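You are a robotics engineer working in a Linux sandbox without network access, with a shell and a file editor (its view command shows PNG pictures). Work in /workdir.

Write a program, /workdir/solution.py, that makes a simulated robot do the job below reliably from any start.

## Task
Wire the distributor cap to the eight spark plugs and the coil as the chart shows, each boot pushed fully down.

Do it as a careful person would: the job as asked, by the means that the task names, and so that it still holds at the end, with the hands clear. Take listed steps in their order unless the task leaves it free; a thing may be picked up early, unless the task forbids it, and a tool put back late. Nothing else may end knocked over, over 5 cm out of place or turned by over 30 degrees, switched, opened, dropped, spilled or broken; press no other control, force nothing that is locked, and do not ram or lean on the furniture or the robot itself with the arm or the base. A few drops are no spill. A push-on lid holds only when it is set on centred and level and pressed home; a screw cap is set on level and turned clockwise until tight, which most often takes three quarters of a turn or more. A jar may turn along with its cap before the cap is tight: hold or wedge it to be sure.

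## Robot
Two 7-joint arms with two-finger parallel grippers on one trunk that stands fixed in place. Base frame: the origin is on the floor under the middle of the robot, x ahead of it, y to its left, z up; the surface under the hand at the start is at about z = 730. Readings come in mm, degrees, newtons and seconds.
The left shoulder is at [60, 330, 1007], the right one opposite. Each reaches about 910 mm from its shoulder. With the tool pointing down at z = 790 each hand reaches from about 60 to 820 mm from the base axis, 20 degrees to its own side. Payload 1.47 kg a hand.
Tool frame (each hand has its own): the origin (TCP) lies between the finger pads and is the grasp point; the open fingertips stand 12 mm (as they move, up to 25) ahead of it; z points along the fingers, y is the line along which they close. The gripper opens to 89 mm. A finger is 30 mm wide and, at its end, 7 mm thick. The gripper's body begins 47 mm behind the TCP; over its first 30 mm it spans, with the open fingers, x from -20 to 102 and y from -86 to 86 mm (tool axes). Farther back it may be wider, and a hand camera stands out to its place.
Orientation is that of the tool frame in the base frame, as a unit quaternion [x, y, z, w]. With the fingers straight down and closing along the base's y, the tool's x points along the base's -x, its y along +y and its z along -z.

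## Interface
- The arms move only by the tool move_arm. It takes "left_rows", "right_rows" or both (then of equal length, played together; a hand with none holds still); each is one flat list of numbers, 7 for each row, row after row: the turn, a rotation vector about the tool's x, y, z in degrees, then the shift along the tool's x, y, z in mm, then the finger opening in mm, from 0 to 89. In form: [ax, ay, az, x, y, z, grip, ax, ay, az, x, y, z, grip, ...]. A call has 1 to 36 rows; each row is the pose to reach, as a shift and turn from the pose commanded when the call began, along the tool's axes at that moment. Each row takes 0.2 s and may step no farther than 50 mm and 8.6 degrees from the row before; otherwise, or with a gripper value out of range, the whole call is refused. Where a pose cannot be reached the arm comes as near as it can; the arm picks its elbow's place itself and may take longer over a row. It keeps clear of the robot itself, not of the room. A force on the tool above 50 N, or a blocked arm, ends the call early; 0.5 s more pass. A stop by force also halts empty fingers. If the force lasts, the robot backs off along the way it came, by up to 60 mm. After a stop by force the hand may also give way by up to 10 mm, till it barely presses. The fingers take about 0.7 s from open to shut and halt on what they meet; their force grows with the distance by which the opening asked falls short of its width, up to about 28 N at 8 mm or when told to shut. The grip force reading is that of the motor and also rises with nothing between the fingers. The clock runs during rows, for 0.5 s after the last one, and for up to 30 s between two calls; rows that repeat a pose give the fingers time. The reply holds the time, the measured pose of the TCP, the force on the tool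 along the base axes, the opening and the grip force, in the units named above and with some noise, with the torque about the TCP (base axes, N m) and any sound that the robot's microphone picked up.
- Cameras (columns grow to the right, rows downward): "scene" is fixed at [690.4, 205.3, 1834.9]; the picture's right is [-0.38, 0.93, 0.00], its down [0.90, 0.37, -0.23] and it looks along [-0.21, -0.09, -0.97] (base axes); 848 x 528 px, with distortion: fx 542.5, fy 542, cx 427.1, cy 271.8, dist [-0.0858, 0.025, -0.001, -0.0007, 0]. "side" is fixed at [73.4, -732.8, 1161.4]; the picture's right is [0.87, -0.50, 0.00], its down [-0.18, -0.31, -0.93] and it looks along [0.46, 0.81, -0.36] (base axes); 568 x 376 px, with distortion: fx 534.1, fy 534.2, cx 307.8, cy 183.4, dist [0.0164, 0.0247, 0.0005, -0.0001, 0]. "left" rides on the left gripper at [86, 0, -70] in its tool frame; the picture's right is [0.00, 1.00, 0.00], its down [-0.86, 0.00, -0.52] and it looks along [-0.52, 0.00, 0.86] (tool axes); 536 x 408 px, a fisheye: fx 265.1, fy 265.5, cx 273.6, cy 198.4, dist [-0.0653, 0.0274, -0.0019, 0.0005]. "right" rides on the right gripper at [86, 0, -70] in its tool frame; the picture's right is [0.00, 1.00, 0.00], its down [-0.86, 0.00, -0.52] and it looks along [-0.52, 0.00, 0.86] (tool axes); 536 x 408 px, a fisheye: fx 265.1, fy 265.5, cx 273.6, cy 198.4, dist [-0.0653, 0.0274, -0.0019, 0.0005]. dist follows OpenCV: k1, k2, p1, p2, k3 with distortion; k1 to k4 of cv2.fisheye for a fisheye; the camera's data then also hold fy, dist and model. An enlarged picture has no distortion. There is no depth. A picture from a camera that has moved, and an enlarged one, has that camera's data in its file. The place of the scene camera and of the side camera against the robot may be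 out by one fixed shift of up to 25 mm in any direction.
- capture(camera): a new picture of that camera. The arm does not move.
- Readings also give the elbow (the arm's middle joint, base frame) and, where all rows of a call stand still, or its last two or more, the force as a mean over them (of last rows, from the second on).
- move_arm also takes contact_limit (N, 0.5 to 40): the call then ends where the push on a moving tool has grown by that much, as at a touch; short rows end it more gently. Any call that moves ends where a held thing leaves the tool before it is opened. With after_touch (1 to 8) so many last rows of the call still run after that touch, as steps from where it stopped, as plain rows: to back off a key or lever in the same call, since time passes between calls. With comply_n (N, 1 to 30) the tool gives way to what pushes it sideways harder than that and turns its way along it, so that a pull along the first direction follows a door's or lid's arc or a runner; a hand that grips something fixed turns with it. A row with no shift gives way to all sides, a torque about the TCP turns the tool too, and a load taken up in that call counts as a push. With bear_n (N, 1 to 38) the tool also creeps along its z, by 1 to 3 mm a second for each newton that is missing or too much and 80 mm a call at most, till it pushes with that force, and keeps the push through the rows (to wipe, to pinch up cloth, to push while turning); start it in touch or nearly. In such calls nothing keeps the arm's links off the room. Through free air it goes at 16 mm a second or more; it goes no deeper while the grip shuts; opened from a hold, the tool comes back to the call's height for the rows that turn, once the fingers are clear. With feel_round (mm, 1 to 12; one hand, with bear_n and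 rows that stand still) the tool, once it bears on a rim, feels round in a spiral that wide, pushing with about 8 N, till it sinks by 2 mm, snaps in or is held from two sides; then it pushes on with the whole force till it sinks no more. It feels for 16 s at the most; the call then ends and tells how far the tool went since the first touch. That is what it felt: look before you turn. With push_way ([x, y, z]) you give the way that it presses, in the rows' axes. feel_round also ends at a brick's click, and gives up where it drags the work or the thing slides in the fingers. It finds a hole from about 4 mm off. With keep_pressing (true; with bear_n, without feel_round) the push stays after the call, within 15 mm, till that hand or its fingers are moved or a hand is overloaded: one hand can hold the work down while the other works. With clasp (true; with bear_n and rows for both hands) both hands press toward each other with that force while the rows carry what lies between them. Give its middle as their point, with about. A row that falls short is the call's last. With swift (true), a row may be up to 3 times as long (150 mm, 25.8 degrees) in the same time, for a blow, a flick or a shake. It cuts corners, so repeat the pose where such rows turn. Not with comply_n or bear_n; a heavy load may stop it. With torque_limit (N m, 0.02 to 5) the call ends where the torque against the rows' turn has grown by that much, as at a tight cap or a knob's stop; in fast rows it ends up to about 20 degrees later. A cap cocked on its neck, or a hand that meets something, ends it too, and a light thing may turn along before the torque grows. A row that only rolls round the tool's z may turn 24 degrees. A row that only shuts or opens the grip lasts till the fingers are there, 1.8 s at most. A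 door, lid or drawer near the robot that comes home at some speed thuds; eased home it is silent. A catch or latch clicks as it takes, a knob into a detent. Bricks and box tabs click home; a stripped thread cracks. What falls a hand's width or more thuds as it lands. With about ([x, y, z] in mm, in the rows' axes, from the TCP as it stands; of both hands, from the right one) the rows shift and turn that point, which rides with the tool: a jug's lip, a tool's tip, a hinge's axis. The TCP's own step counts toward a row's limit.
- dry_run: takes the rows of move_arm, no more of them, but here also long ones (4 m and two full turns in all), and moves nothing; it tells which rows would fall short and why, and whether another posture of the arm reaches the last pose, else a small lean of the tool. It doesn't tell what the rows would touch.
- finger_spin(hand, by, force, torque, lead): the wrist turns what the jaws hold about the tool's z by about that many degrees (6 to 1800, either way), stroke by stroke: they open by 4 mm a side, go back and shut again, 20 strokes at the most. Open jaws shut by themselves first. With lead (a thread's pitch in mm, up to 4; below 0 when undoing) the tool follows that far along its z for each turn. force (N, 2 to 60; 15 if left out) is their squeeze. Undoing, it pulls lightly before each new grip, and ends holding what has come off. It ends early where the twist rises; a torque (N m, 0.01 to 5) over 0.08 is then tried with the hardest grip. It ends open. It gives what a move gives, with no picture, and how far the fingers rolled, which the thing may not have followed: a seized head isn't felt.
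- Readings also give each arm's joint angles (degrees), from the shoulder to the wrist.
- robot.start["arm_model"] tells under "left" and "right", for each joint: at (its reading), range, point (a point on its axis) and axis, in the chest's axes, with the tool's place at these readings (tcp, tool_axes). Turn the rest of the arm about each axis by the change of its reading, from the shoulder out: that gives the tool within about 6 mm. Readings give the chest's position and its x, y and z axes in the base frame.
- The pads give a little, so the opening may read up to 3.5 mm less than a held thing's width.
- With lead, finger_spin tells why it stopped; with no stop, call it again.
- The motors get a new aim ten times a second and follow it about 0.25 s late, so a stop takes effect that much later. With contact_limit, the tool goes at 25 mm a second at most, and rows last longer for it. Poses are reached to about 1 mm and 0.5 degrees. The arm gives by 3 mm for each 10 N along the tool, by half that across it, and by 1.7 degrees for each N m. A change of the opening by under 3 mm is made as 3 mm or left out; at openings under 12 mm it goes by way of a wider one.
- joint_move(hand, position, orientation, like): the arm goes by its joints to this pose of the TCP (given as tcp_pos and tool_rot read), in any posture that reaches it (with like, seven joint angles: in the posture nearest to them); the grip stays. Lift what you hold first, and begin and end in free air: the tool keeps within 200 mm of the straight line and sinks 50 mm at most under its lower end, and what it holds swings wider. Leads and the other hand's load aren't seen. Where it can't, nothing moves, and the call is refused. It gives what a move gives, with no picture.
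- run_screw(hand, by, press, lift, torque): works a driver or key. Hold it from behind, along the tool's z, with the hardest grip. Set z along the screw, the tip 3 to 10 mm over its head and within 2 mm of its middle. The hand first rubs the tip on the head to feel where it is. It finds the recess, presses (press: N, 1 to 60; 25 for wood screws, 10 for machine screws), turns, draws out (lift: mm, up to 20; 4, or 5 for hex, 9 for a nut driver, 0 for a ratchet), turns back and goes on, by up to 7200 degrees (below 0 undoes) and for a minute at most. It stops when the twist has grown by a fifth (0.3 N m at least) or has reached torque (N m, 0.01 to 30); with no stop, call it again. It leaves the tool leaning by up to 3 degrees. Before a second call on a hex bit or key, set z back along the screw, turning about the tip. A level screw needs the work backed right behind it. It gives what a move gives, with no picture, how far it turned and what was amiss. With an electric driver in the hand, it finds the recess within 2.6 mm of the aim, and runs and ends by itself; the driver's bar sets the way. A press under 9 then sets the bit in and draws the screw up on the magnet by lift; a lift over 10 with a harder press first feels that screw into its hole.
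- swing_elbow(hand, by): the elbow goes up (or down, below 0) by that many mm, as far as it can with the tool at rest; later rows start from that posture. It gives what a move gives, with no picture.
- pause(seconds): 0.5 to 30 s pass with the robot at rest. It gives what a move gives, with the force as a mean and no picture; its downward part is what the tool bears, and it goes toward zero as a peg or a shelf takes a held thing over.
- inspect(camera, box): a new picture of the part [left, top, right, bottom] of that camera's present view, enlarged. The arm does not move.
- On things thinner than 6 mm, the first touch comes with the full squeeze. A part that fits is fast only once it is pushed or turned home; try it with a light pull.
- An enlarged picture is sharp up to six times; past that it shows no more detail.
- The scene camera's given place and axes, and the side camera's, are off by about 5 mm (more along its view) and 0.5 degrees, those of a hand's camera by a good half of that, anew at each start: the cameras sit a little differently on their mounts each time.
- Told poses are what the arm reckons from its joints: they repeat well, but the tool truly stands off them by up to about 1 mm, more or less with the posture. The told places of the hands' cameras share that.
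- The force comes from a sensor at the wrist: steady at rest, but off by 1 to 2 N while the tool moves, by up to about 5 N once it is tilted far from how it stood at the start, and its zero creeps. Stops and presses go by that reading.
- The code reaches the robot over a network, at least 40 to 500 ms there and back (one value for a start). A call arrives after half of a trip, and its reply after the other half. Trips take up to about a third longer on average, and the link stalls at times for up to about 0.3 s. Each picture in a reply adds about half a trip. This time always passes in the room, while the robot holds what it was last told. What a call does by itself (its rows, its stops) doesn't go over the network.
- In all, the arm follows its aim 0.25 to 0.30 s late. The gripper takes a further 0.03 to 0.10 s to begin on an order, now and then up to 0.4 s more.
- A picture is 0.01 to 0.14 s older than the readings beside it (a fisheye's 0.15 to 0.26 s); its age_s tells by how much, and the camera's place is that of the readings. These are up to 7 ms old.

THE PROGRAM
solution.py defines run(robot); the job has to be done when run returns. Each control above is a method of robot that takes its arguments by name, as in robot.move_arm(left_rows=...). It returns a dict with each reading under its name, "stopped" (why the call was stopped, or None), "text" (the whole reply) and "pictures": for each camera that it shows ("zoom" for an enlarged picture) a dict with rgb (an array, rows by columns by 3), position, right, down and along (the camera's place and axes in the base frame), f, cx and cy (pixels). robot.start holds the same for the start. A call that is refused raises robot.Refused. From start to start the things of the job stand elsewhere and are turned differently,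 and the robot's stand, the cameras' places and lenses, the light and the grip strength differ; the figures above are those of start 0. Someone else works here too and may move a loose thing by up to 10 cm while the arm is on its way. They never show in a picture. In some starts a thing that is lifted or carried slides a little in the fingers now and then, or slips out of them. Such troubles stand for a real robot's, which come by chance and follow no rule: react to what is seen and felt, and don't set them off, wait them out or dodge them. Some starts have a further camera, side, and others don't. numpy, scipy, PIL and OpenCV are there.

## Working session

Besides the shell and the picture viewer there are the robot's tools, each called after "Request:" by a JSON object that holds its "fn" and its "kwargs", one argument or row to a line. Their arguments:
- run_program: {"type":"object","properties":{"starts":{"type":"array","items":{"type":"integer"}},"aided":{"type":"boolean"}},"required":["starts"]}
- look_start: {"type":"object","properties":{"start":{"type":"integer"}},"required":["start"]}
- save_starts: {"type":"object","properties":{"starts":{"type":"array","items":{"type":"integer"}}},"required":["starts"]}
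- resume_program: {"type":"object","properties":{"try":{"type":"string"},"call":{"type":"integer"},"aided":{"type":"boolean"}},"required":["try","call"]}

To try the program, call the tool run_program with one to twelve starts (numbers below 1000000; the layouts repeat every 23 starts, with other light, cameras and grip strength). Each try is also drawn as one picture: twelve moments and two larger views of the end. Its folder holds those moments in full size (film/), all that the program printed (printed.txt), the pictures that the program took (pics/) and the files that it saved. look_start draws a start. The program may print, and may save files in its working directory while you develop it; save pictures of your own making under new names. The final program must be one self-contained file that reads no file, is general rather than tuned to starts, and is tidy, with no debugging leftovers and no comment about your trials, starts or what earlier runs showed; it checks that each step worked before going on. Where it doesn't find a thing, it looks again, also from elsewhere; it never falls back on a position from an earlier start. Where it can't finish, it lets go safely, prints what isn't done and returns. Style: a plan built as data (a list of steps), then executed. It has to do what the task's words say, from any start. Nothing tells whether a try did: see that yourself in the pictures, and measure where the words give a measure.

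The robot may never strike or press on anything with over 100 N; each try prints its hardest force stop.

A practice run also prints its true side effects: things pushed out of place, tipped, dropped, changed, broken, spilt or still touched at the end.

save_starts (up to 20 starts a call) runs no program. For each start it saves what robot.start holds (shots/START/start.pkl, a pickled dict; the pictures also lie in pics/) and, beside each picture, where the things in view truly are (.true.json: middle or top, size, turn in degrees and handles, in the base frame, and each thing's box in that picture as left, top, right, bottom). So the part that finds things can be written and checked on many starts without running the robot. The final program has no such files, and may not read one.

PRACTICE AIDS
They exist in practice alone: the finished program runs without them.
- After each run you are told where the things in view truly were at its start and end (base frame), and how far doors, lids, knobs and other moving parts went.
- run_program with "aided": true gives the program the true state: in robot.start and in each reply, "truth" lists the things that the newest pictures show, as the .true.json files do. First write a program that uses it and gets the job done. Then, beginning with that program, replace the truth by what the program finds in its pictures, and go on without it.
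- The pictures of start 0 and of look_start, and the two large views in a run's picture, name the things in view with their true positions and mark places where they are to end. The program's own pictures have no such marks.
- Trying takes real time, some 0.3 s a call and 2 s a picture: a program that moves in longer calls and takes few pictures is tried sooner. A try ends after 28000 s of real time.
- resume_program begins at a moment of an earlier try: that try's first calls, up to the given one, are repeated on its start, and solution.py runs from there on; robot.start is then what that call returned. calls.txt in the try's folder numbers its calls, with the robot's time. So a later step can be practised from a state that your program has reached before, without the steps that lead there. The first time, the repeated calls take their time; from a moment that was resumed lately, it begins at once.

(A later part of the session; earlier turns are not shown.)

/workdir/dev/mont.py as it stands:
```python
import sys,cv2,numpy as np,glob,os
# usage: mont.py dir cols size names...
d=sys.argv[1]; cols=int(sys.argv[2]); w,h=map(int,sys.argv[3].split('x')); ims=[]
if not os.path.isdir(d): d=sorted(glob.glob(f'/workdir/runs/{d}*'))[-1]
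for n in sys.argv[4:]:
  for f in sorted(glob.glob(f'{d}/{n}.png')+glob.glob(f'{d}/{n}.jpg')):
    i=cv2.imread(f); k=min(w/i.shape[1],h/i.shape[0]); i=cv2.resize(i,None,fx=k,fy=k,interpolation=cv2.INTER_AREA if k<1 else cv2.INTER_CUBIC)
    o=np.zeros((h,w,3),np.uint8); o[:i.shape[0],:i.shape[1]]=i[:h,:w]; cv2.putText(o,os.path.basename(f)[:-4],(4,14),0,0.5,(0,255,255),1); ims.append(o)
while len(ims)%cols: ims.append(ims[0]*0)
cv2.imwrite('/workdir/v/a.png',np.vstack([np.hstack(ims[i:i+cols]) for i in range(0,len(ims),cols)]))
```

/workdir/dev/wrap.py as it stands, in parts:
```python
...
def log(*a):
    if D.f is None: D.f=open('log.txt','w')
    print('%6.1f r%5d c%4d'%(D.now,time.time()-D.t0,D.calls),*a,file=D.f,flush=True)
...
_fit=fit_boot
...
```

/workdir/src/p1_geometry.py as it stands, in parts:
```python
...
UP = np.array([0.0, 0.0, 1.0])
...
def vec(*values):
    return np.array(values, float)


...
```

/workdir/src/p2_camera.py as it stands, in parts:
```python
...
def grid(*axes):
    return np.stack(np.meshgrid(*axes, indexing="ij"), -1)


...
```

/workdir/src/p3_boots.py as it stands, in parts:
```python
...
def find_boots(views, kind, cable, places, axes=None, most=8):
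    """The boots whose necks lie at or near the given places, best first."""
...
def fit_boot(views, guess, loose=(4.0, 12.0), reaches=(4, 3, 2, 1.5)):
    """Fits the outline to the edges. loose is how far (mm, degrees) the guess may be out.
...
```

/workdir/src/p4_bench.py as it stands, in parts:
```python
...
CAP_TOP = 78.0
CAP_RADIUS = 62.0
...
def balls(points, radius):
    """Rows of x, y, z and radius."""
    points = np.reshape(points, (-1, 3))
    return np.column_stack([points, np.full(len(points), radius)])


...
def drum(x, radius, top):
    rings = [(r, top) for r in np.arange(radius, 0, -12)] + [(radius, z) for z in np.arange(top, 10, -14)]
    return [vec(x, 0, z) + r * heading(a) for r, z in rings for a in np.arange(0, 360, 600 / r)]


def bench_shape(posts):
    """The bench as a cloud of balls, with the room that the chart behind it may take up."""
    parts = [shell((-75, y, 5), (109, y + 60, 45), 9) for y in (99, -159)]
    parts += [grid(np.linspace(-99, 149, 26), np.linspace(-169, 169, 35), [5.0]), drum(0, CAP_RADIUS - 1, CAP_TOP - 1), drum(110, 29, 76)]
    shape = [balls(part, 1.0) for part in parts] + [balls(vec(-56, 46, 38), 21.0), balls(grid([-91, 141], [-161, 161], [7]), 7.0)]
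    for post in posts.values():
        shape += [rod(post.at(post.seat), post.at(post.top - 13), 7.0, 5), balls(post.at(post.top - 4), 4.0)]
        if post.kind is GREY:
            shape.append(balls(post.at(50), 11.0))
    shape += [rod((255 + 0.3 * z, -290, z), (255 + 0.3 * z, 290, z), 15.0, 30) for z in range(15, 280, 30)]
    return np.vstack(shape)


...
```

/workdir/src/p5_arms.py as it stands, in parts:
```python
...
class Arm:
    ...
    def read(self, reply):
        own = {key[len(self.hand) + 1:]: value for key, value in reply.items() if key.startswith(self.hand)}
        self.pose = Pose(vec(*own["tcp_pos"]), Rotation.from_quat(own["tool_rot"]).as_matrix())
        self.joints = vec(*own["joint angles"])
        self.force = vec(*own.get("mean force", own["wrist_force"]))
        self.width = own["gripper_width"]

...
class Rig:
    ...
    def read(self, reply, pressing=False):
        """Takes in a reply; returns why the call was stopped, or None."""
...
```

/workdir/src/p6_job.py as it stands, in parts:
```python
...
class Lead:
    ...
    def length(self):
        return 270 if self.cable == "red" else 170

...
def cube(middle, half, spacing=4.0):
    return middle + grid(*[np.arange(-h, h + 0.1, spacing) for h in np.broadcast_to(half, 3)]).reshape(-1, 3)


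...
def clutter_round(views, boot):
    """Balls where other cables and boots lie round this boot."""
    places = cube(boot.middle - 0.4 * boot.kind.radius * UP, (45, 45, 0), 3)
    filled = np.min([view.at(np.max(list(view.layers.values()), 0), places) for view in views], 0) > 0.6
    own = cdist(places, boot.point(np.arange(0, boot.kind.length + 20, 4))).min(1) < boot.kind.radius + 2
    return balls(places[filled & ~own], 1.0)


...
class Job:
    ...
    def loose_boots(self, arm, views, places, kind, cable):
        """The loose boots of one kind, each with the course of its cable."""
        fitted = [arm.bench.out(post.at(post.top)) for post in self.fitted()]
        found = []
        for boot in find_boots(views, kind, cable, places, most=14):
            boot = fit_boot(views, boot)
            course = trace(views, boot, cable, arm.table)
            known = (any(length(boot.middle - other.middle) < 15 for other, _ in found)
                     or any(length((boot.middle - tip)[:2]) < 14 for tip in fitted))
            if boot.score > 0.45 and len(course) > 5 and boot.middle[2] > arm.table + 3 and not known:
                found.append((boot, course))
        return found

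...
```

View /workdir/v/a.png

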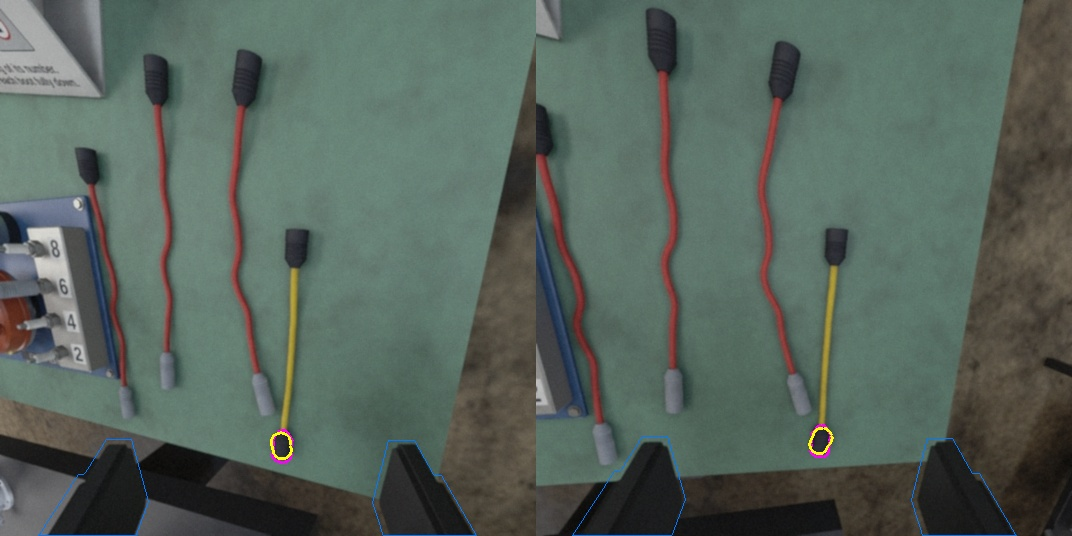

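```bash
cd /workdir; cat > dev/y1.py <<'E'
import glob,re,numpy as np
np.set_printoptions(precision=2,suppress=True,linewidth=170)
rows=[]
num=lambda s:[float(x) for x in s.split()]
for d in sorted(glob.glob('/workdir/runs/015_*')):
    L=open(d+'/log.txt').read().splitlines()
    for i,l in enumerate(L):
        if '> loose_boots' in l:
            F=[];G=[]
            for m in L[i+1:]:
                r=re.search(r'(found|fit \[.*?\]) (\w+) mid \[(.*?)\] ax \[(.*?)\] s ([\d.]+)',m)
                if not r: break
                (F if r[1]=='found' else G).append((r[2],num(r[3]),num(r[4]),float(r[5]),r[1]))
            for f,g in zip(F,G): rows.append((d[-7:],g[4],f[0],f[3],g[3],f[1],g[1],f[2],g[2]))
for kind in('grey','black'):
    R=[r for r in rows if r[2]==kind]; f=np.array([r[3] for r in R]); g=np.array([r[4] for r in R]); z=np.array([r[5][2] for r in R]); z2=np.array([r[6][2] for r in R]); az=np.array([r[7][2] for r in R]); az2=np.array([r[8][2] for r in R])
    print(kind,len(R))
    for lo in (.35,.45,.55,.65,.75,.85):
        m=(f>=lo)&(f<(lo+.1 if lo<.8 else 2)); t=m&(abs(z-10)<8)
        if m.any(): print('  find',lo,'n',m.sum(),'on table',t.sum(),'fit>.45: on table',(g[t]>.45).sum(),'else',(g[m&~t]>.45).sum(),'' if not t.any() else 'z sd %.1f -> %.1f, az sd %.2f -> %.2f'%(z[t].std(),z2[t].std(),az[t].std(),az2[t].std()))
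for r in rows:
    if r[3]>.55 and abs(r[5][2]-10)>8 and not(abs(abs(r[5][1])-115)<8 and r[5][2]>75): print(r[0],r[1],r[2],r[3],r[4],r[5],r[7])
E
python3 dev/y1.py | cut -c1-130 | head -60
```

```text
grey 534
  find 0.35 n 91 on table 3 fit>.45: on table 2 else 11 z sd 4.6 -> 1.6, az sd 0.28 -> 0.11
  find 0.45 n 73 on table 5 fit>.45: on table 1 else 26 z sd 5.2 -> 7.1, az sd 0.10 -> 0.28
  find 0.55 n 37 on table 3 fit>.45: on table 3 else 15 z sd 0.9 -> 0.7, az sd 0.17 -> 0.02
  find 0.65 n 28 on table 6 fit>.45: on table 6 else 12 z sd 0.7 -> 1.0, az sd 0.03 -> 0.03
  find 0.75 n 120 on table 66 fit>.45: on table 66 else 44 z sd 1.3 -> 0.9, az sd 0.04 -> 0.03
  find 0.85 n 185 on table 171 fit>.45: on table 171 else 14 z sd 1.2 -> 1.0, az sd 0.03 -> 0.02
black 203
  find 0.35 n 10 on table 4 fit>.45: on table 0 else 0 z sd 1.3 -> 2.7, az sd 0.13 -> 0.16
  find 0.45 n 18 on table 1 fit>.45: on table 0 else 1 z sd 0.0 -> 0.0, az sd 0.00 -> 0.00
  find 0.55 n 12 on table 3 fit>.45: on table 0 else 1 z sd 1.5 -> 5.2, az sd 0.18 -> 0.16
  find 0.65 n 15 on table 2 fit>.45: on table 0 else 1 z sd 1.0 -> 2.2, az sd 0.02 -> 0.05
  find 0.75 n 19 on table 11 fit>.45: on table 1 else 0 z sd 1.6 -> 3.6, az sd 0.09 -> 0.28
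  find 0.85 n 129 on table 128 fit>.45: on table 56 else 0 z sd 1.7 -> 3.9, az sd 0.13 -> 0.29
_start1 fit [29, 30] grey 0.57 0.32 [-57.4, 244.5, 27.0] [0.15, 0.64, 0.75]
_start1 fit [62, 63] grey 0.58 0.3 [-56.8, 245.1, 28.5] [0.15, 0.64, 0.76]
_start1 fit [90, 91] grey 0.57 0.33 [-57.7, 244.4, 27.2] [0.16, 0.64, 0.75]
_start1 fit [130, 131] grey 0.58 0.41 [35.7, -138.0, 115.5] [-0.2, -0.98, 0.08]
_start1 fit [130, 131] grey 0.57 0.19 [44.7, -83.3, 77.6] [0.05, 0.48, -0.88]
start14 fit [176, 177] grey 0.56 0.51 [89.9, -94.8, 86.4] [0.14, 0.44, -0.89]
start14 fit [181, 182] grey 0.56 0.51 [89.3, -95.7, 86.2] [0.14, 0.44, -0.89]
start17 fit [100, 101] grey 0.67 0.51 [40.1, -110.8, 72.9] [-0.07, -0.35, -0.94]
start18 fit [16, 17] grey 0.56 0.59 [-107.6, -323.6, -1.2] [-0.86, -0.04, -0.51]
start19 fit [16, 17] grey 0.57 0.43 [-83.9, -176.4, -2.8] [-0.74, 0.43, -0.51]
start19 fit [78, 79] black 0.62 0.39 [183.1, -275.4, -1.4] [0.72, 0.38, -0.58]
start19 fit [130, 131] grey 0.56 0.44 [-84.3, -179.4, 1.5] [-0.76, 0.4, -0.51]
start19 fit [158, 159] black 0.75 0.28 [-12.7, -49.4, 95.1] [-0.71, 0.62, -0.35]
start19 fit [160, 161] black 0.79 0.38 [-44.3, 18.9, 83.9] [0.05, -0.24, 0.97]
start19 fit [160, 161] black 0.73 0.36 [-17.6, -46.8, 90.5] [-0.4, -0.04, 0.92]
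start19 fit [160, 161] black 0.72 0.32 [-17.5, 49.1, 79.6] [-0.15, -0.33, 0.93]
start19 fit [160, 161] black 0.68 0.43 [22.3, 43.3, 87.4] [0.28, 0.58, -0.76]
start19 fit [160, 161] black 0.67 0.39 [48.4, -17.6, 85.2] [0.13, -0.02, -0.99]
start19 fit [160, 161] black 0.65 0.46 [18.8, -44.0, 83.6] [-0.04, 0.07, -1.0]
start19 fit [160, 161] black 0.58 0.44 [-44.5, 17.1, 100.0] [-0.79, -0.3, 0.54]
start19 fit [168, 169] black 0.72 0.31 [-11.2, -48.2, 96.5] [-0.05, -0.39, 0.92]
start19 fit [170, 171] grey 0.65 0.38 [-4.5, 124.3, 90.4] [-0.11, -0.56, 0.82]
start19 fit [170, 171] black 0.79 0.37 [-44.6, 20.0, 83.0] [0.06, -0.24, 0.97]
start19 fit [170, 171] black 0.7 0.23 [18.9, -43.3, 89.6] [-0.03, -0.1, -0.99]
start19 fit [170, 171] black 0.69 0.44 [-17.9, 38.6, 100.0] [-0.01, 0.14, 0.99]
start19 fit [170, 171] black 0.67 0.33 [24.9, 43.3, 88.1] [0.33, 0.56, -0.76]
start19 fit [170, 171] black 0.66 0.22 [50.4, -17.2, 78.5] [0.05, -0.04, -1.0]
start19 fit [170, 171] black 0.66 0.38 [-18.3, -36.5, 68.5] [0.05, -0.08, 1.0]
start19 fit [170, 171] black 0.6 0.24 [4.1, 4.4, 87.3] [0.01, -0.67, 0.75]
start19 fit [170, 171] black 0.57 0.21 [24.6, 66.1, 25.4] [0.52, 0.37, -0.77]
start19 fit [176, 177] grey 0.75 0.5 [43.8, -106.9, 76.0] [-0.1, -0.15, -0.98]
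start19 fit [176, 177] black 0.78 0.41 [-16.1, -44.3, 88.8] [-0.33, 0.81, -0.48]
start19 fit [176, 177] black 0.64 0.25 [22.9, -52.0, 94.0] [-0.24, -0.24, 0.94]
start19 fit [178, 179] black 0.75 0.21 [18.6, -42.3, 81.4] [0.04, -0.36, 0.93]
start19 fit [180, 181] black 0.95 0.29 [20.0, 42.5, 92.0] [0.08, -0.08, -0.99]
start19 fit [180, 181] black 0.64 0.46 [-43.4, 26.9, 103.2] [0.06, -0.19, 0.98]
start19 fit [186, 187] black 0.75 0.36 [-7.2, -53.5, 107.6] [-0.0, -0.71, 0.71]
start19 fit [186, 187] black 0.62 0.33 [-20.1, -42.8, 86.8] [-0.63, 0.78, 0.01]
start19 fit [188, 189] black 0.81 0.3 [-44.3, 18.8, 83.2] [-0.04, -0.25, 0.97]
start19 fit [188, 189] black 0.77 0.32 [-22.0, 45.0, 91.5] [0.29, -0.04, 0.96]
start19 fit [188, 189] black 0.73 0.43 [-16.1, -47.4, 90.0] [-0.3, -0.05, 0.95]
start19 fit [188, 189] black 0.7 0.28 [22.6, 42.2, 87.7] [0.29, 0.59, -0.75]
start19 fit [188, 189] black 0.62 0.2 [51.6, -18.0, 85.0] [-0.14, -0.65, 0.75]
start19 fit [188, 189] black 0.56 0.41 [18.3, -43.0, 81.9] [0.16, -0.19, 0.97]
_start2 fit [16, 17] grey 0.6 0.66 [-21.2, -234.3, -0.6] [-0.64, 0.59, -0.5]
_start2 fit [29, 30] grey 0.73 0.6 [-118.8, 181.2, 20.7] [-0.78, 0.36, -0.51]
```

```bash
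cd /workdir; python3 - <<'E'
p='src/p6_job.py'; s=open(p).read()
s=s.replace('''        for boot in find_boots(views, kind, cable, places, most=14):
            boot = fit_boot(views, boot)
''','''        for guess in find_boots(views, kind, cable, places, most=14):
            boot = fit_boot(views, guess)
            if guess.score > max(boot.score, 0.45) + 0.2:
                boot = guess
''').replace("length((boot.middle - tip)[:2]) < 14","length((boot.middle - tip)[:2]) < 18")
open(p,'w').write(s)
E
for s in 5 14 19 20 22; do echo == $s; grep -n "< best\|TROUBLE in close_in\|TROUBLE in approach\|TROUBLE in look\|> lay_down\|no red" runs/015_start$s/log.txt | grep -B1 "TROUBLE\|lay_down" | grep -v '^--' | cut -c1-150 | sed 's/r *[0-9]* c/c/'; done
```

```text
== 5
758: 675.7 c 405 < best grey mid [ -88.1 -273.9    9.9] ax [-0.98  0.2  -0.02] s 0.91 cost -6.6
778: 689.7 c 413 TROUBLE in close_in the right fingers met something on their way
1129: 984.9 c 583 < best grey mid [ -58.7 -187.    12.6] ax [-0.99  0.13 -0.02] s 0.91 cost -3.1
1142: 991.8 c 587 TROUBLE in approach the right arm finds no free way
1318:1143.5 c 674 < best cable mid [-44.6 185.6   9.3] ax [-0.99 -0.06  0.11] s 0.00 cost 3.2
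1327:1155.6 c 679 > lay_down plug 1
1548:1354.8 c 802 < best grey mid [ -59.4 -185.4   10.5] ax [-0.99  0.14 -0.03] s 0.89 cost 15.4
1562:1362.2 c 806 TROUBLE in approach the right arm finds no free way
1590:1373.7 c 813 < best cable mid [ -13.7 -191.1    9.4] ax [-0.98  0.13  0.14] s 0.00 cost 1.2
1599:1385.6 c 818 > lay_down plug 2
== 14
1387:1233.4 c 715 < best grey mid [-117.5  183.4   11.1] ax [-1.   -0.   -0.02] s 0.62 cost -4.8
1404:1247.9 c 723 TROUBLE in close_in the left fingers met something on their way
1425:1261.1 c 731 < best grey mid [-117.9  183.1   10.1] ax [-1.   -0.   -0.01] s 0.61 cost 10.7
1444:1275.5 c 739 TROUBLE in close_in the left fingers met something on their way
1465:1288.7 c 747 < best cable mid [-71.6 184.4  11.5] ax [-0.99 -0.02  0.12] s 0.00 cost 3.2
1474:1301.1 c 752 > lay_down plug 1
1659:1466.1 c 845 < best grey mid [-113.4 -181.4    9.9] ax [-1.    0.06 -0.03] s 0.91 cost -5.7
1677:1480.2 c 853 TROUBLE in close_in the right fingers met something on their way
1702:1492.3 c 861 < best grey mid [-112.9 -182.    10.9] ax [-1.    0.06 -0.02] s 0.90 cost 9.4
1721:1506.2 c 869 TROUBLE in close_in the right fingers met something on their way
1746:1518.5 c 877 < best cable mid [ -67.  -186.    11.3] ax [-0.99  0.1   0.08] s 0.00 cost 1.2
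1753:1524.6 c 880 TROUBLE in close_in the right fingers met something on their way
1779:1538.4 c 889 < best cable mid [ -28.  -189.6    6.3] ax [-1.    0.08  0.05] s 0.00 cost 7.0
1788:1550.1 c 894 > lay_down plug 2
== 19
406: 312.0 c 212 < best cable mid [  16.  -455.7    9.4] ax [-0.99  0.1   0.1 ] s 0.00 cost 0.7
415: 322.6 c 217 > lay_down coil
441: 347.7 c 231 < best black mid [ -44.  -301.6   13.7] ax [-0.79  0.09 -0.61] s 0.46 cost -3.4
460: 359.4 c 239 TROUBLE in close_in the right fingers met something on their way
483: 370.9 c 247 < best black mid [ -45.  -302.4   12.7] ax [-0.75  0.08 -0.66] s 0.48 cost 10.7
502: 383.4 c 255 TROUBLE in close_in the right fingers met something on their way
523: 395.5 c 263 < best cable mid [  26.6 -306.1   13.5] ax [-0.99  0.09  0.15] s 0.00 cost 2.1
532: 405.6 c 268 > lay_down coil
585: 444.6 c 294 < best black mid [ -33.2 -331.1   13.7] ax [-0.92 -0.37 -0.09] s 0.50 cost 1.4
602: 455.9 c 302 TROUBLE in close_in the right fingers met something on their way
623: 467.8 c 310 < best black mid [ -33.3 -330.9   12.8] ax [-0.89 -0.45  0.06] s 0.51 cost 21.9
640: 479.1 c 318 TROUBLE in close_in the right fingers met something on their way
1678:1230.0 c 824 < best cable mid [  46.3 -273.1   11.7] ax [-0.99 -0.15 -0.03] s 0.00 cost 1.0
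1687:1240.4 c 829 > lay_down plug 2
1854:1314.8 c 875 TROUBLE in pick no red lead lies within reach
1931:1345.6 c 896 < best cable mid [ -25.6 -237.1   11.6] ax [-0.97 -0.14 -0.19] s 0.00 cost 1.0
1940:1356.6 c 901 > lay_down plug 2
== 20
1393:1157.8 c 724 < best grey mid [-105.3  189.2    9.4] ax [-1.    0.02 -0.02] s 0.74 cost -1.0
1412:1171.3 c 732 TROUBLE in close_in the left fingers met something on their way
== 22
560: 435.7 c 286 < best cable mid [  44.9 -439.     5. ] ax [ 0.95  0.31 -0.06] s 0.00 cost 0.7
569: 451.4 c 291 > lay_down coil
606: 486.3 c 309 < best black mid [ -45.2 -304.7   13.3] ax [-0.9  -0.07 -0.43] s 0.66 cost -1.7
625: 499.0 c 317 TROUBLE in close_in the right fingers met something on their way
```

```bash
cd /workdir; sh(){ echo == $1; sed -n "$2p" runs/015_start$1/log.txt | grep -v " look \|found" | sed 's/r *[0-9]* c/c/; s/q\[[^]]*\]//' | cut -c8-160; }; sh 5 764,778; sh 14 1393,1404; sh 14 1665,1677; sh 19 447,460; sh 20 1400,1412; sh 22 613,625
```

```text
== 5
c 409   fit [75, 76] grey mid [ -88.1 -274.1    9.9] ax [-0.98  0.2  -0.01] s 0.90 moved [ 0.  -0.1  0.2] 0.4
c 409   fit [75, 76] grey mid [ -88.1 -274.1    9.9] ax [-0.98  0.2  -0.02] s 0.90 moved [ 3.   1.9 -1. ] 3.5
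c 409   fit [75, 76] grey mid [ -88.1 -274.4    9. ] ax [-0.98  0.17 -0.07] s 0.53 moved [-2.4  7.1 19.7] 22.3
c 409 > approach right
c 410   move_arm r p[ 439 -137  858]  F[0 0 0] w40.0 n3 
c 411   move_arm r p[ 422 -124  796]  F[0 0 1] w35.2 n3 
c 412   fit [77] grey mid [ -88.9 -273.9    8.2] ax [-0.98  0.2   0.  ] s 0.87 moved [ 0.2  0.  -0. ] 1.0
c 412 > close_in right
c 413   move_arm r p[ 418 -119  768]  F[0 0 1] w35.2 n9 stopped in row 9 (right hand): the force on the tool changed by as much as was asked; the 
c 413 TROUBLE in close_in the right fingers met something on their way
== 14
c 719   fit [153, 154] grey mid [-118.5  183.8    9.9] ax [-1.   -0.01 -0.01] s 0.65 moved [-1.  0. -1.] 0.8
c 719   fit [153, 154] grey mid [-118.5  183.8    9.8] ax [-1.   -0.01 -0.01] s 0.65 moved [ 1.9  2.2 -0.3] 1.5
c 719 > approach left
c 720   move_arm l p[365 161 856]  F[-1 -1  0] w39.7 n4 
c 721   move_arm l p[349 159 793]  F[-1 -1  0] w34.8 n3 
c 722   fit [155] grey mid [-119.7  184.5    8.5] ax [-1.   -0.01  0.01] s 0.71 moved [-1.   0.7 -0.5] 1.2
c 722 > close_in left
c 723   move_arm l p[342 160 766]  F[-1 -1  1] w34.8 n9 stopped in row 9 (left hand): the force on the tool changed by as much as was asked; the c
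c 723 TROUBLE in close_in the left fingers met something on their way
== 14
c 849   fit [178, 179] grey mid [-113.  -182.1   10.8] ax [-1.    0.06 -0.02] s 0.90 moved [ 0.4 -0.8  1.2] 0.6
c 849   fit [178, 179] grey mid [-113.  -182.1   10.8] ax [-1.    0.06 -0.02] s 0.90 moved [ 1.4  2.4 -0.6] 5.6
c 849 > approach right
c 850   move_arm r p[ 382 -206  855]  F[2 1 1] w40.5 n5 
c 851   move_arm r p[ 367 -207  793]  F[2 1 1] w35.1 n3 
c 852   fit [180] grey mid [-114.1 -181.7    9.4] ax [-1.    0.06 -0.  ] s 0.87 moved [-0.5  0.2 -0. ] 1.1
c 852 > close_in right
c 853   move_arm r p[ 360 -206  766]  F[1 0 2] w35.1 n9 stopped in row 9 (right hand): the force on the tool changed by as much as was asked; the 
c 853 TROUBLE in close_in the right fingers met something on their way
== 19
c 235   fit [52, 53] black mid [ -44.  -303.5   11.8] ax [-0.99 -0.03 -0.17] s 0.88 moved [-2.5 -4.9  6.1] 29.1
c 235   fit [52, 53] black mid [ -44.  -303.5   11.8] ax [-0.99 -0.03 -0.16] s 0.88 moved [ 1.2 -0.9 -3.7] 3.9
c 235   fit [52, 53] black mid [ -43.7 -302.4    9.4] ax [-0.81  0.16 -0.57] s 0.53 moved [-3.7 -7.3 15.6] 13.6
c 235 > approach right
c 236   move_arm r p[ 616 -265  855]  F[1 0 1] w40.6 n7 
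c 237   move_arm r p[ 586 -264  796]  F[0 1 1] w40.6 n3 
c 238   fit [54] black mid [ -46.9 -304.8   12.4] ax [-0.99 -0.04 -0.1 ] s 0.87 moved [-2.6 -2.3  1.8] 3.7
c 238 > close_in right
c 239   move_arm r p[ 570 -266  771]  F[0 0 2] w40.6 n10 stopped in row 10 (right hand): the force on the tool changed by as much as was asked; the
c 239 TROUBLE in close_in the right fingers met something on their way
== 20
c 728   fit [136, 137] grey mid [-105.9  189.7    9.6] ax [-1.    0.02 -0.01] s 0.82 moved [-0.5  0.5  0.3] 0.4
c 728   fit [136, 137] grey mid [-105.9  189.7    9.6] ax [-1.    0.02 -0.02] s 0.82 moved [ 4.5  1.8 -0.3] 1.0
c 728   fit [136, 137] grey mid [-105.8  189.5    9.1] ax [-1.   -0.   -0.07] s 0.47 moved [-1.3  5.4 16.7] 18.4
c 728 > approach left
c 729   move_arm l p[422 269 856]  F[1 0 0] w40.0 n4 
c 730   move_arm l p[407 272 795]  F[0 0 0] w35.1 n3 
c 731   fit [138] grey mid [-107.   189.7    8.8] ax [-1.    0.02 -0.01] s 0.83 moved [-1.1  0.2 -0.6] 0.1
c 731 > close_in left
c 732   move_arm l p[400 273 765]  F[ 0  0 -1] w35.1 n9 stopped in row 9 (left hand): the force on the tool changed by as much as was asked; the c
c 732 TROUBLE in close_in the left fingers met something on their way
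== 22
c 313   fit [90, 91] black mid [ -46.1 -304.7   12.1] ax [-0.99 -0.03 -0.1 ] s 0.83 moved [-2.7  0.4  4.6] 19.7
c 313   fit [90, 91] black mid [ -46.1 -304.8   12. ] ax [-1.   -0.02 -0.1 ] s 0.84 moved [ 1.7  1.  -0.1] 1.8
c 313   fit [90, 91] black mid [ -46.7 -305.1   11.9] ax [-0.93 -0.12 -0.35] s 0.55 moved [-5.8  6.3 16. ] 18.9
c 313 > approach right
c 314   move_arm r p[ 588 -218  850]  F[-1  0  0] w40.0 n7 
c 315   move_arm r p[ 559 -233  795]  F[0 0 0] w40.0 n3 
c 316   fit [92] black mid [ -45.1 -304.7   13.5] ax [-0.99  0.   -0.15] s 0.77 moved [1.6 0.9 1.6] 3.3
c 316 > close_in right
c 317   move_arm r p[ 542 -239  769]  F[0 0 1] w40.4 n10 stopped in row 10 (right hand): the force on the tool changed by as much as was asked; the
c 317 TROUBLE in close_in the right fingers met something on their way
```

```bash
cd /workdir; for d in runs/015_*; do grep -A2 "> close_in" $d/log.txt | grep -v "close_in\|^--" | sed 's/.* \([0-9]*\)\] q.* w\([0-9.]*\) n[0-9]* *\(stop\)*.*/\1\3:\2/' | paste -sd' ' | sed 's/\([0-9]*\(stop\)*\):[0-9.]* [0-9]*:\(1\?[0-9]\)\.[0-9]/\1:\3/g'; done; python3 - <<'E'
import cv2,numpy as np
ims=[]
for s,n in((5,77),(14,155),(14,180),(19,54),(20,138),(22,92)):
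    i=cv2.resize(cv2.imread(f'/workdir/runs/015_start{s}/f{n:03d}_fit.jpg'),(440,440)); cv2.putText(i,str(s),(4,16),0,.6,(0,255,255),2); ims.append(i)
cv2.imwrite('/workdir/v/a.png',np.vstack([np.hstack(ims[:3]),np.hstack(ims[3:])]))
E
```

```text
760:13 758:13 761:16 759:13 760:13 758:13 759:13 759:13 760:13
760:13 758:12 760:15 759:12 759:12 758:13 759:12 766stop:34.8 765stop:14 759:6.5 758:12 766stop:35.1 765stop:35.1 792stop:23.2 758stop:5 759:13
758:12 759:12 759:15 760:12 758:12 758:12 758:12 759:12 758:12
759:13 758:13 761:16 760:13 758:13 764:13 759:13 760:13 759:13
758:13 759:13 759:15 759:13 758:13 759:13 758:13 758:13 758:13
759:13 758:12 760:15 758:12 758:12 758:12 758:12 758:12 759:13
759:13 759:13 757:5 771stop:40.6 772stop:40.6 762:6 772stop:40.2 772stop:37.4 766:15 759:13 760:12 759:13 764:12 759:13 761:5 759:6 760:12
759:13 772:13 759:16 759:13 758:13 759:13 759:13 756stop:6 760:13 758:13 758:13
759:13 758:13 760:15 758:13 759:13 759:13 759:13 765stop:35.1 761:13 758:13
759:12 760:12 762:15 759:12 759:12 760:12 760:12 760:12 759:12
759:12 759:12 756stop:6 769stop:40.4 764:16 760:13 758stop:12 758:12 759:12 760:12 758:12
760:13 760:13 760:16 760:13 768stop:35.2 759:13 760:13 759:13 758:6 760:13 759:6 759:13
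```

View /workdir/v/a.png

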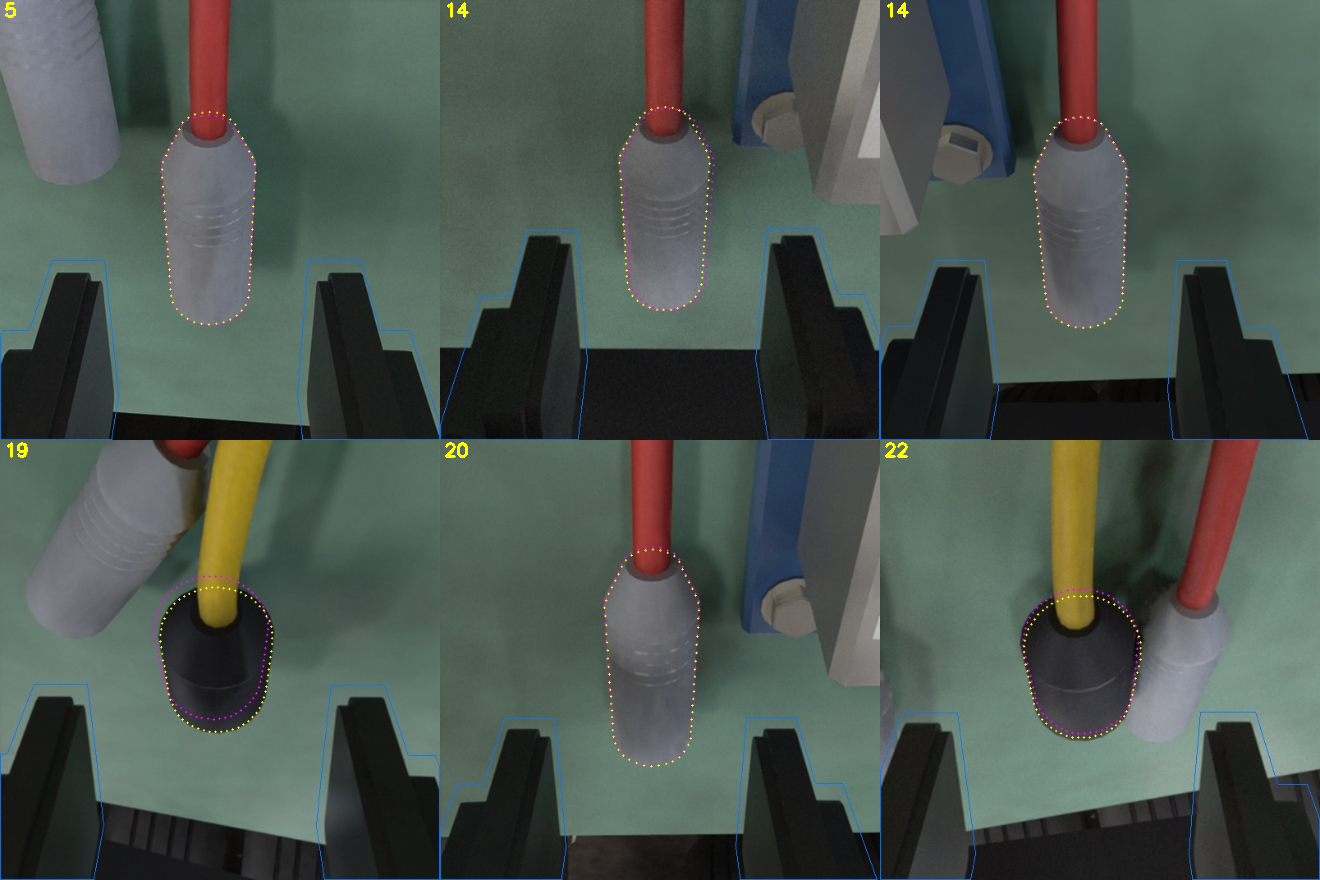

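```bash
cd /workdir; python3 - <<'E'
p='src/p4_bench.py'; s=open(p).read()
s=s.replace('''    parts += [grid(np.linspace(-99, 149, 26), np.linspace(-169, 169, 35), [5.0]), drum(0, CAP_RADIUS - 1, CAP_TOP - 1), drum(110, 29, 76)]
    shape = [balls(part, 1.0) for part in parts] + [balls(vec(-56, 46, 38), 21.0), balls(grid([-91, 141], [-161, 161], [7]), 7.0)]
''','''    parts += [drum(0, CAP_RADIUS - 1, CAP_TOP - 1), drum(110, 29, 76)]
    plate, bolts = grid(np.linspace(-98, 148, 26), np.linspace(-168, 168, 35), [5.5]), grid([-91, 141], [-161, 161], [7])
    shape = [balls(part, 1.0) for part in parts] + [balls(plate, 3.0), balls(bolts, 7.0), balls(vec(-56, 46, 38), 21.0)]
''')
open(p,'w').write(s)
p='src/p6_job.py'; s=open(p).read()
s=s.replace("places = cube(boot.middle - 0.4 * boot.kind.radius * UP, (45, 45, 0), 3)","places = cube(boot.middle, (45, 45, 4.5), 3)")
open(p,'w').write(s)
E
sh(){ echo == $1; sed -n "$2p" runs/015_start$1/log.txt | grep -v "move_arm\|joint_move\|> loose\|> best\|found" | sed 's/r *[0-9]* c/c/; s/q\[[^]]*\]//;s/moved.*//' | cut -c8-160; }; sh 19 1625,1720; sh 19 1900,1970 | head -50
```

```text
== 19
c 812   fit [158, 159] grey mid [  -5.1 -115.6   93.7] ax [ 0.17 -0.12 -0.98] s 0.47 
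c 812   fit [158, 159] grey mid [-12.3 -94.8  84.3] ax [ 0.12 -0.85  0.52] s 0.11 
c 812   fit [158, 159] black mid [ 197.6 -345.9   11.9] ax [-0.22 -0.77 -0.59] s 0.45 
c 812   fit [158, 159] black mid [-16.6 -44.   92.2] ax [-0.62  0.59 -0.51] s 0.28 
c 812 > survey right
c 814 look 160 survey right
c 816 look 161 survey right
c 816   fit [160, 161] grey mid [ -4.2 124.1  86.6] ax [-0.08 -0.53  0.84] s 0.39 
c 816   fit [160, 161] black mid [-46.8  20.9  81.8] ax [ 0.03 -0.08  1.  ] s 0.38 
c 816   fit [160, 161] black mid [-21.  -47.4  96.8] ax [-0.49 -0.24  0.84] s 0.36 
c 816   fit [160, 161] black mid [-16.9  52.   82.5] ax [-0.23 -0.38  0.9 ] s 0.32 
c 816   fit [160, 161] black mid [19.9 46.1 98.1] ax [ 0.25  0.38 -0.89] s 0.43 
c 816   fit [160, 161] black mid [ 46.1 -17.8 102.4] ax [ 0.07  0.03 -1.  ] s 0.39 
c 816   fit [160, 161] black mid [ 21.3 -45.8  92.4] ax [ 0.1  -0.03 -1.  ] s 0.46 
c 816   fit [160, 161] black mid [-48.6  20.4  92.1] ax [-0.51 -0.17  0.84] s 0.44 
c 816   fit [160, 161] black mid [ 0.8  4.8 20.3] ax [ 0.09 -0.04 -1.  ] s 0.09 
c 816   fit [160, 161] black mid [-12.3 -14.3  57.7] ax [-0.19 -0.96  0.23] s 0.41 
c 816 > survey right
c 818 look 162 survey right
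c 820 look 163 survey right
c 820 > survey right
c 822 look 164 survey right
c 824 look 165 survey right
c 824   fit [164, 165] black mid [ 199.3 -344.9    4. ] ax [-0.21 -0.53 -0.82] s 0.46 
c 824 < best cable mid [  46.3 -273.1   11.7] ax [-0.99 -0.15 -0.03] s 0.00 cost 1.0
c 824 > take_cable
c 824 > approach right
c 826 > close_in right
c 829 > lay_down plug 2
c 829 > park left
c 829 > lift right
c 836 > pick
c 836 > park
c 838 > survey right
c 841 look 166 survey right
c 843 look 167 survey right
c 843   fit [166, 167] grey mid [  41.6 -112.3   82. ] ax [ 0.01 -0.08 -1.  ] s 0.43 
c 843   fit [166, 167] grey mid [ 47.  -82.2  76.6] ax [-0.07  0.45 -0.89] s 0.21 
c 843 > survey right
c 845 look 168 survey right
c 847 look 169 survey right
== 19
c 888   fit [188, 189] black mid [-46.7  27.3  80.7] ax [ 0.09 -0.47  0.88] s 0.30 
c 888   fit [188, 189] black mid [-21.3  46.3  88.2] ax [ 0.29 -0.01  0.96] s 0.32 
c 888   fit [188, 189] black mid [-16.8 -40.6  85.9] ax [-0.03 -0.25  0.97] s 0.43 
c 888   fit [188, 189] black mid [18.8 40.5 96. ] ax [ 0.4   0.7  -0.59] s 0.28 
c 888   fit [188, 189] black mid [ 52.9 -19.   75.9] ax [ 0.1  -0.23  0.97] s 0.20 
c 888   fit [188, 189] black mid [ 22.  -45.7  88.9] ax [-0.09  0.04  1.  ] s 0.41 
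c 888   fit [188, 189] black mid [-0.6  7.9 24.9] ax [ 0.19 -0.21 -0.96] s 0.07 
c 888 > survey right
c 890 look 190 survey right
c 892 look 191 survey right
c 892 > survey right
c 894 look 192 survey right
c 896 look 193 survey right
c 896   fit [192, 193] black mid [ 175.6 -268.5    7.4] ax [-0.02 -0.93  0.36] s 0.55 
c 896 < best cable mid [ -25.6 -237.1   11.6] ax [-0.97 -0.14 -0.19] s 0.00 cost 1.0
c 896 > take_cable
c 896 > approach right
c 898 > close_in right
c 901 > lay_down plug 2
c 901 > park left
c 901 > lift right
c 908 > pick
c 908 > park
c 910 > survey right
c 913 look 194 survey right
c 915 look 195 survey right
c 915   fit [194, 195] grey mid [  -5.6 -112.4   83.5] ax [ 0.01 -0.07 -1.  ] s 0.65 
c 915   fit [194, 195] grey mid [  41.8 -107.1   74.8] ax [ 0.01 -0.13 -0.99] s 0.49 
c 915   fit [194, 195] grey mid [ 46.7 -78.9  71.5] ax [-0.04  0.47 -0.88] s 0.23 
c 915 > survey right
```

```bash
cd /workdir; python3 dev/mont.py runs/015_start19 3 500x500 v016_survey v158_survey v159_survey v166_survey v167_survey v195_survey; grep -n "< best" runs/015_start19/log.txt | tail -2
```

```text
1931:1345.6 r 2588 c 896 < best cable mid [ -25.6 -237.1   11.6] ax [-0.97 -0.14 -0.19] s 0.00 cost 1.0
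1982:1387.9 r 2647 c 919 < best grey mid [ -54.4 -239.6   10.9] ax [-0.95 -0.32 -0.02] s 0.87 cost -7.9
```

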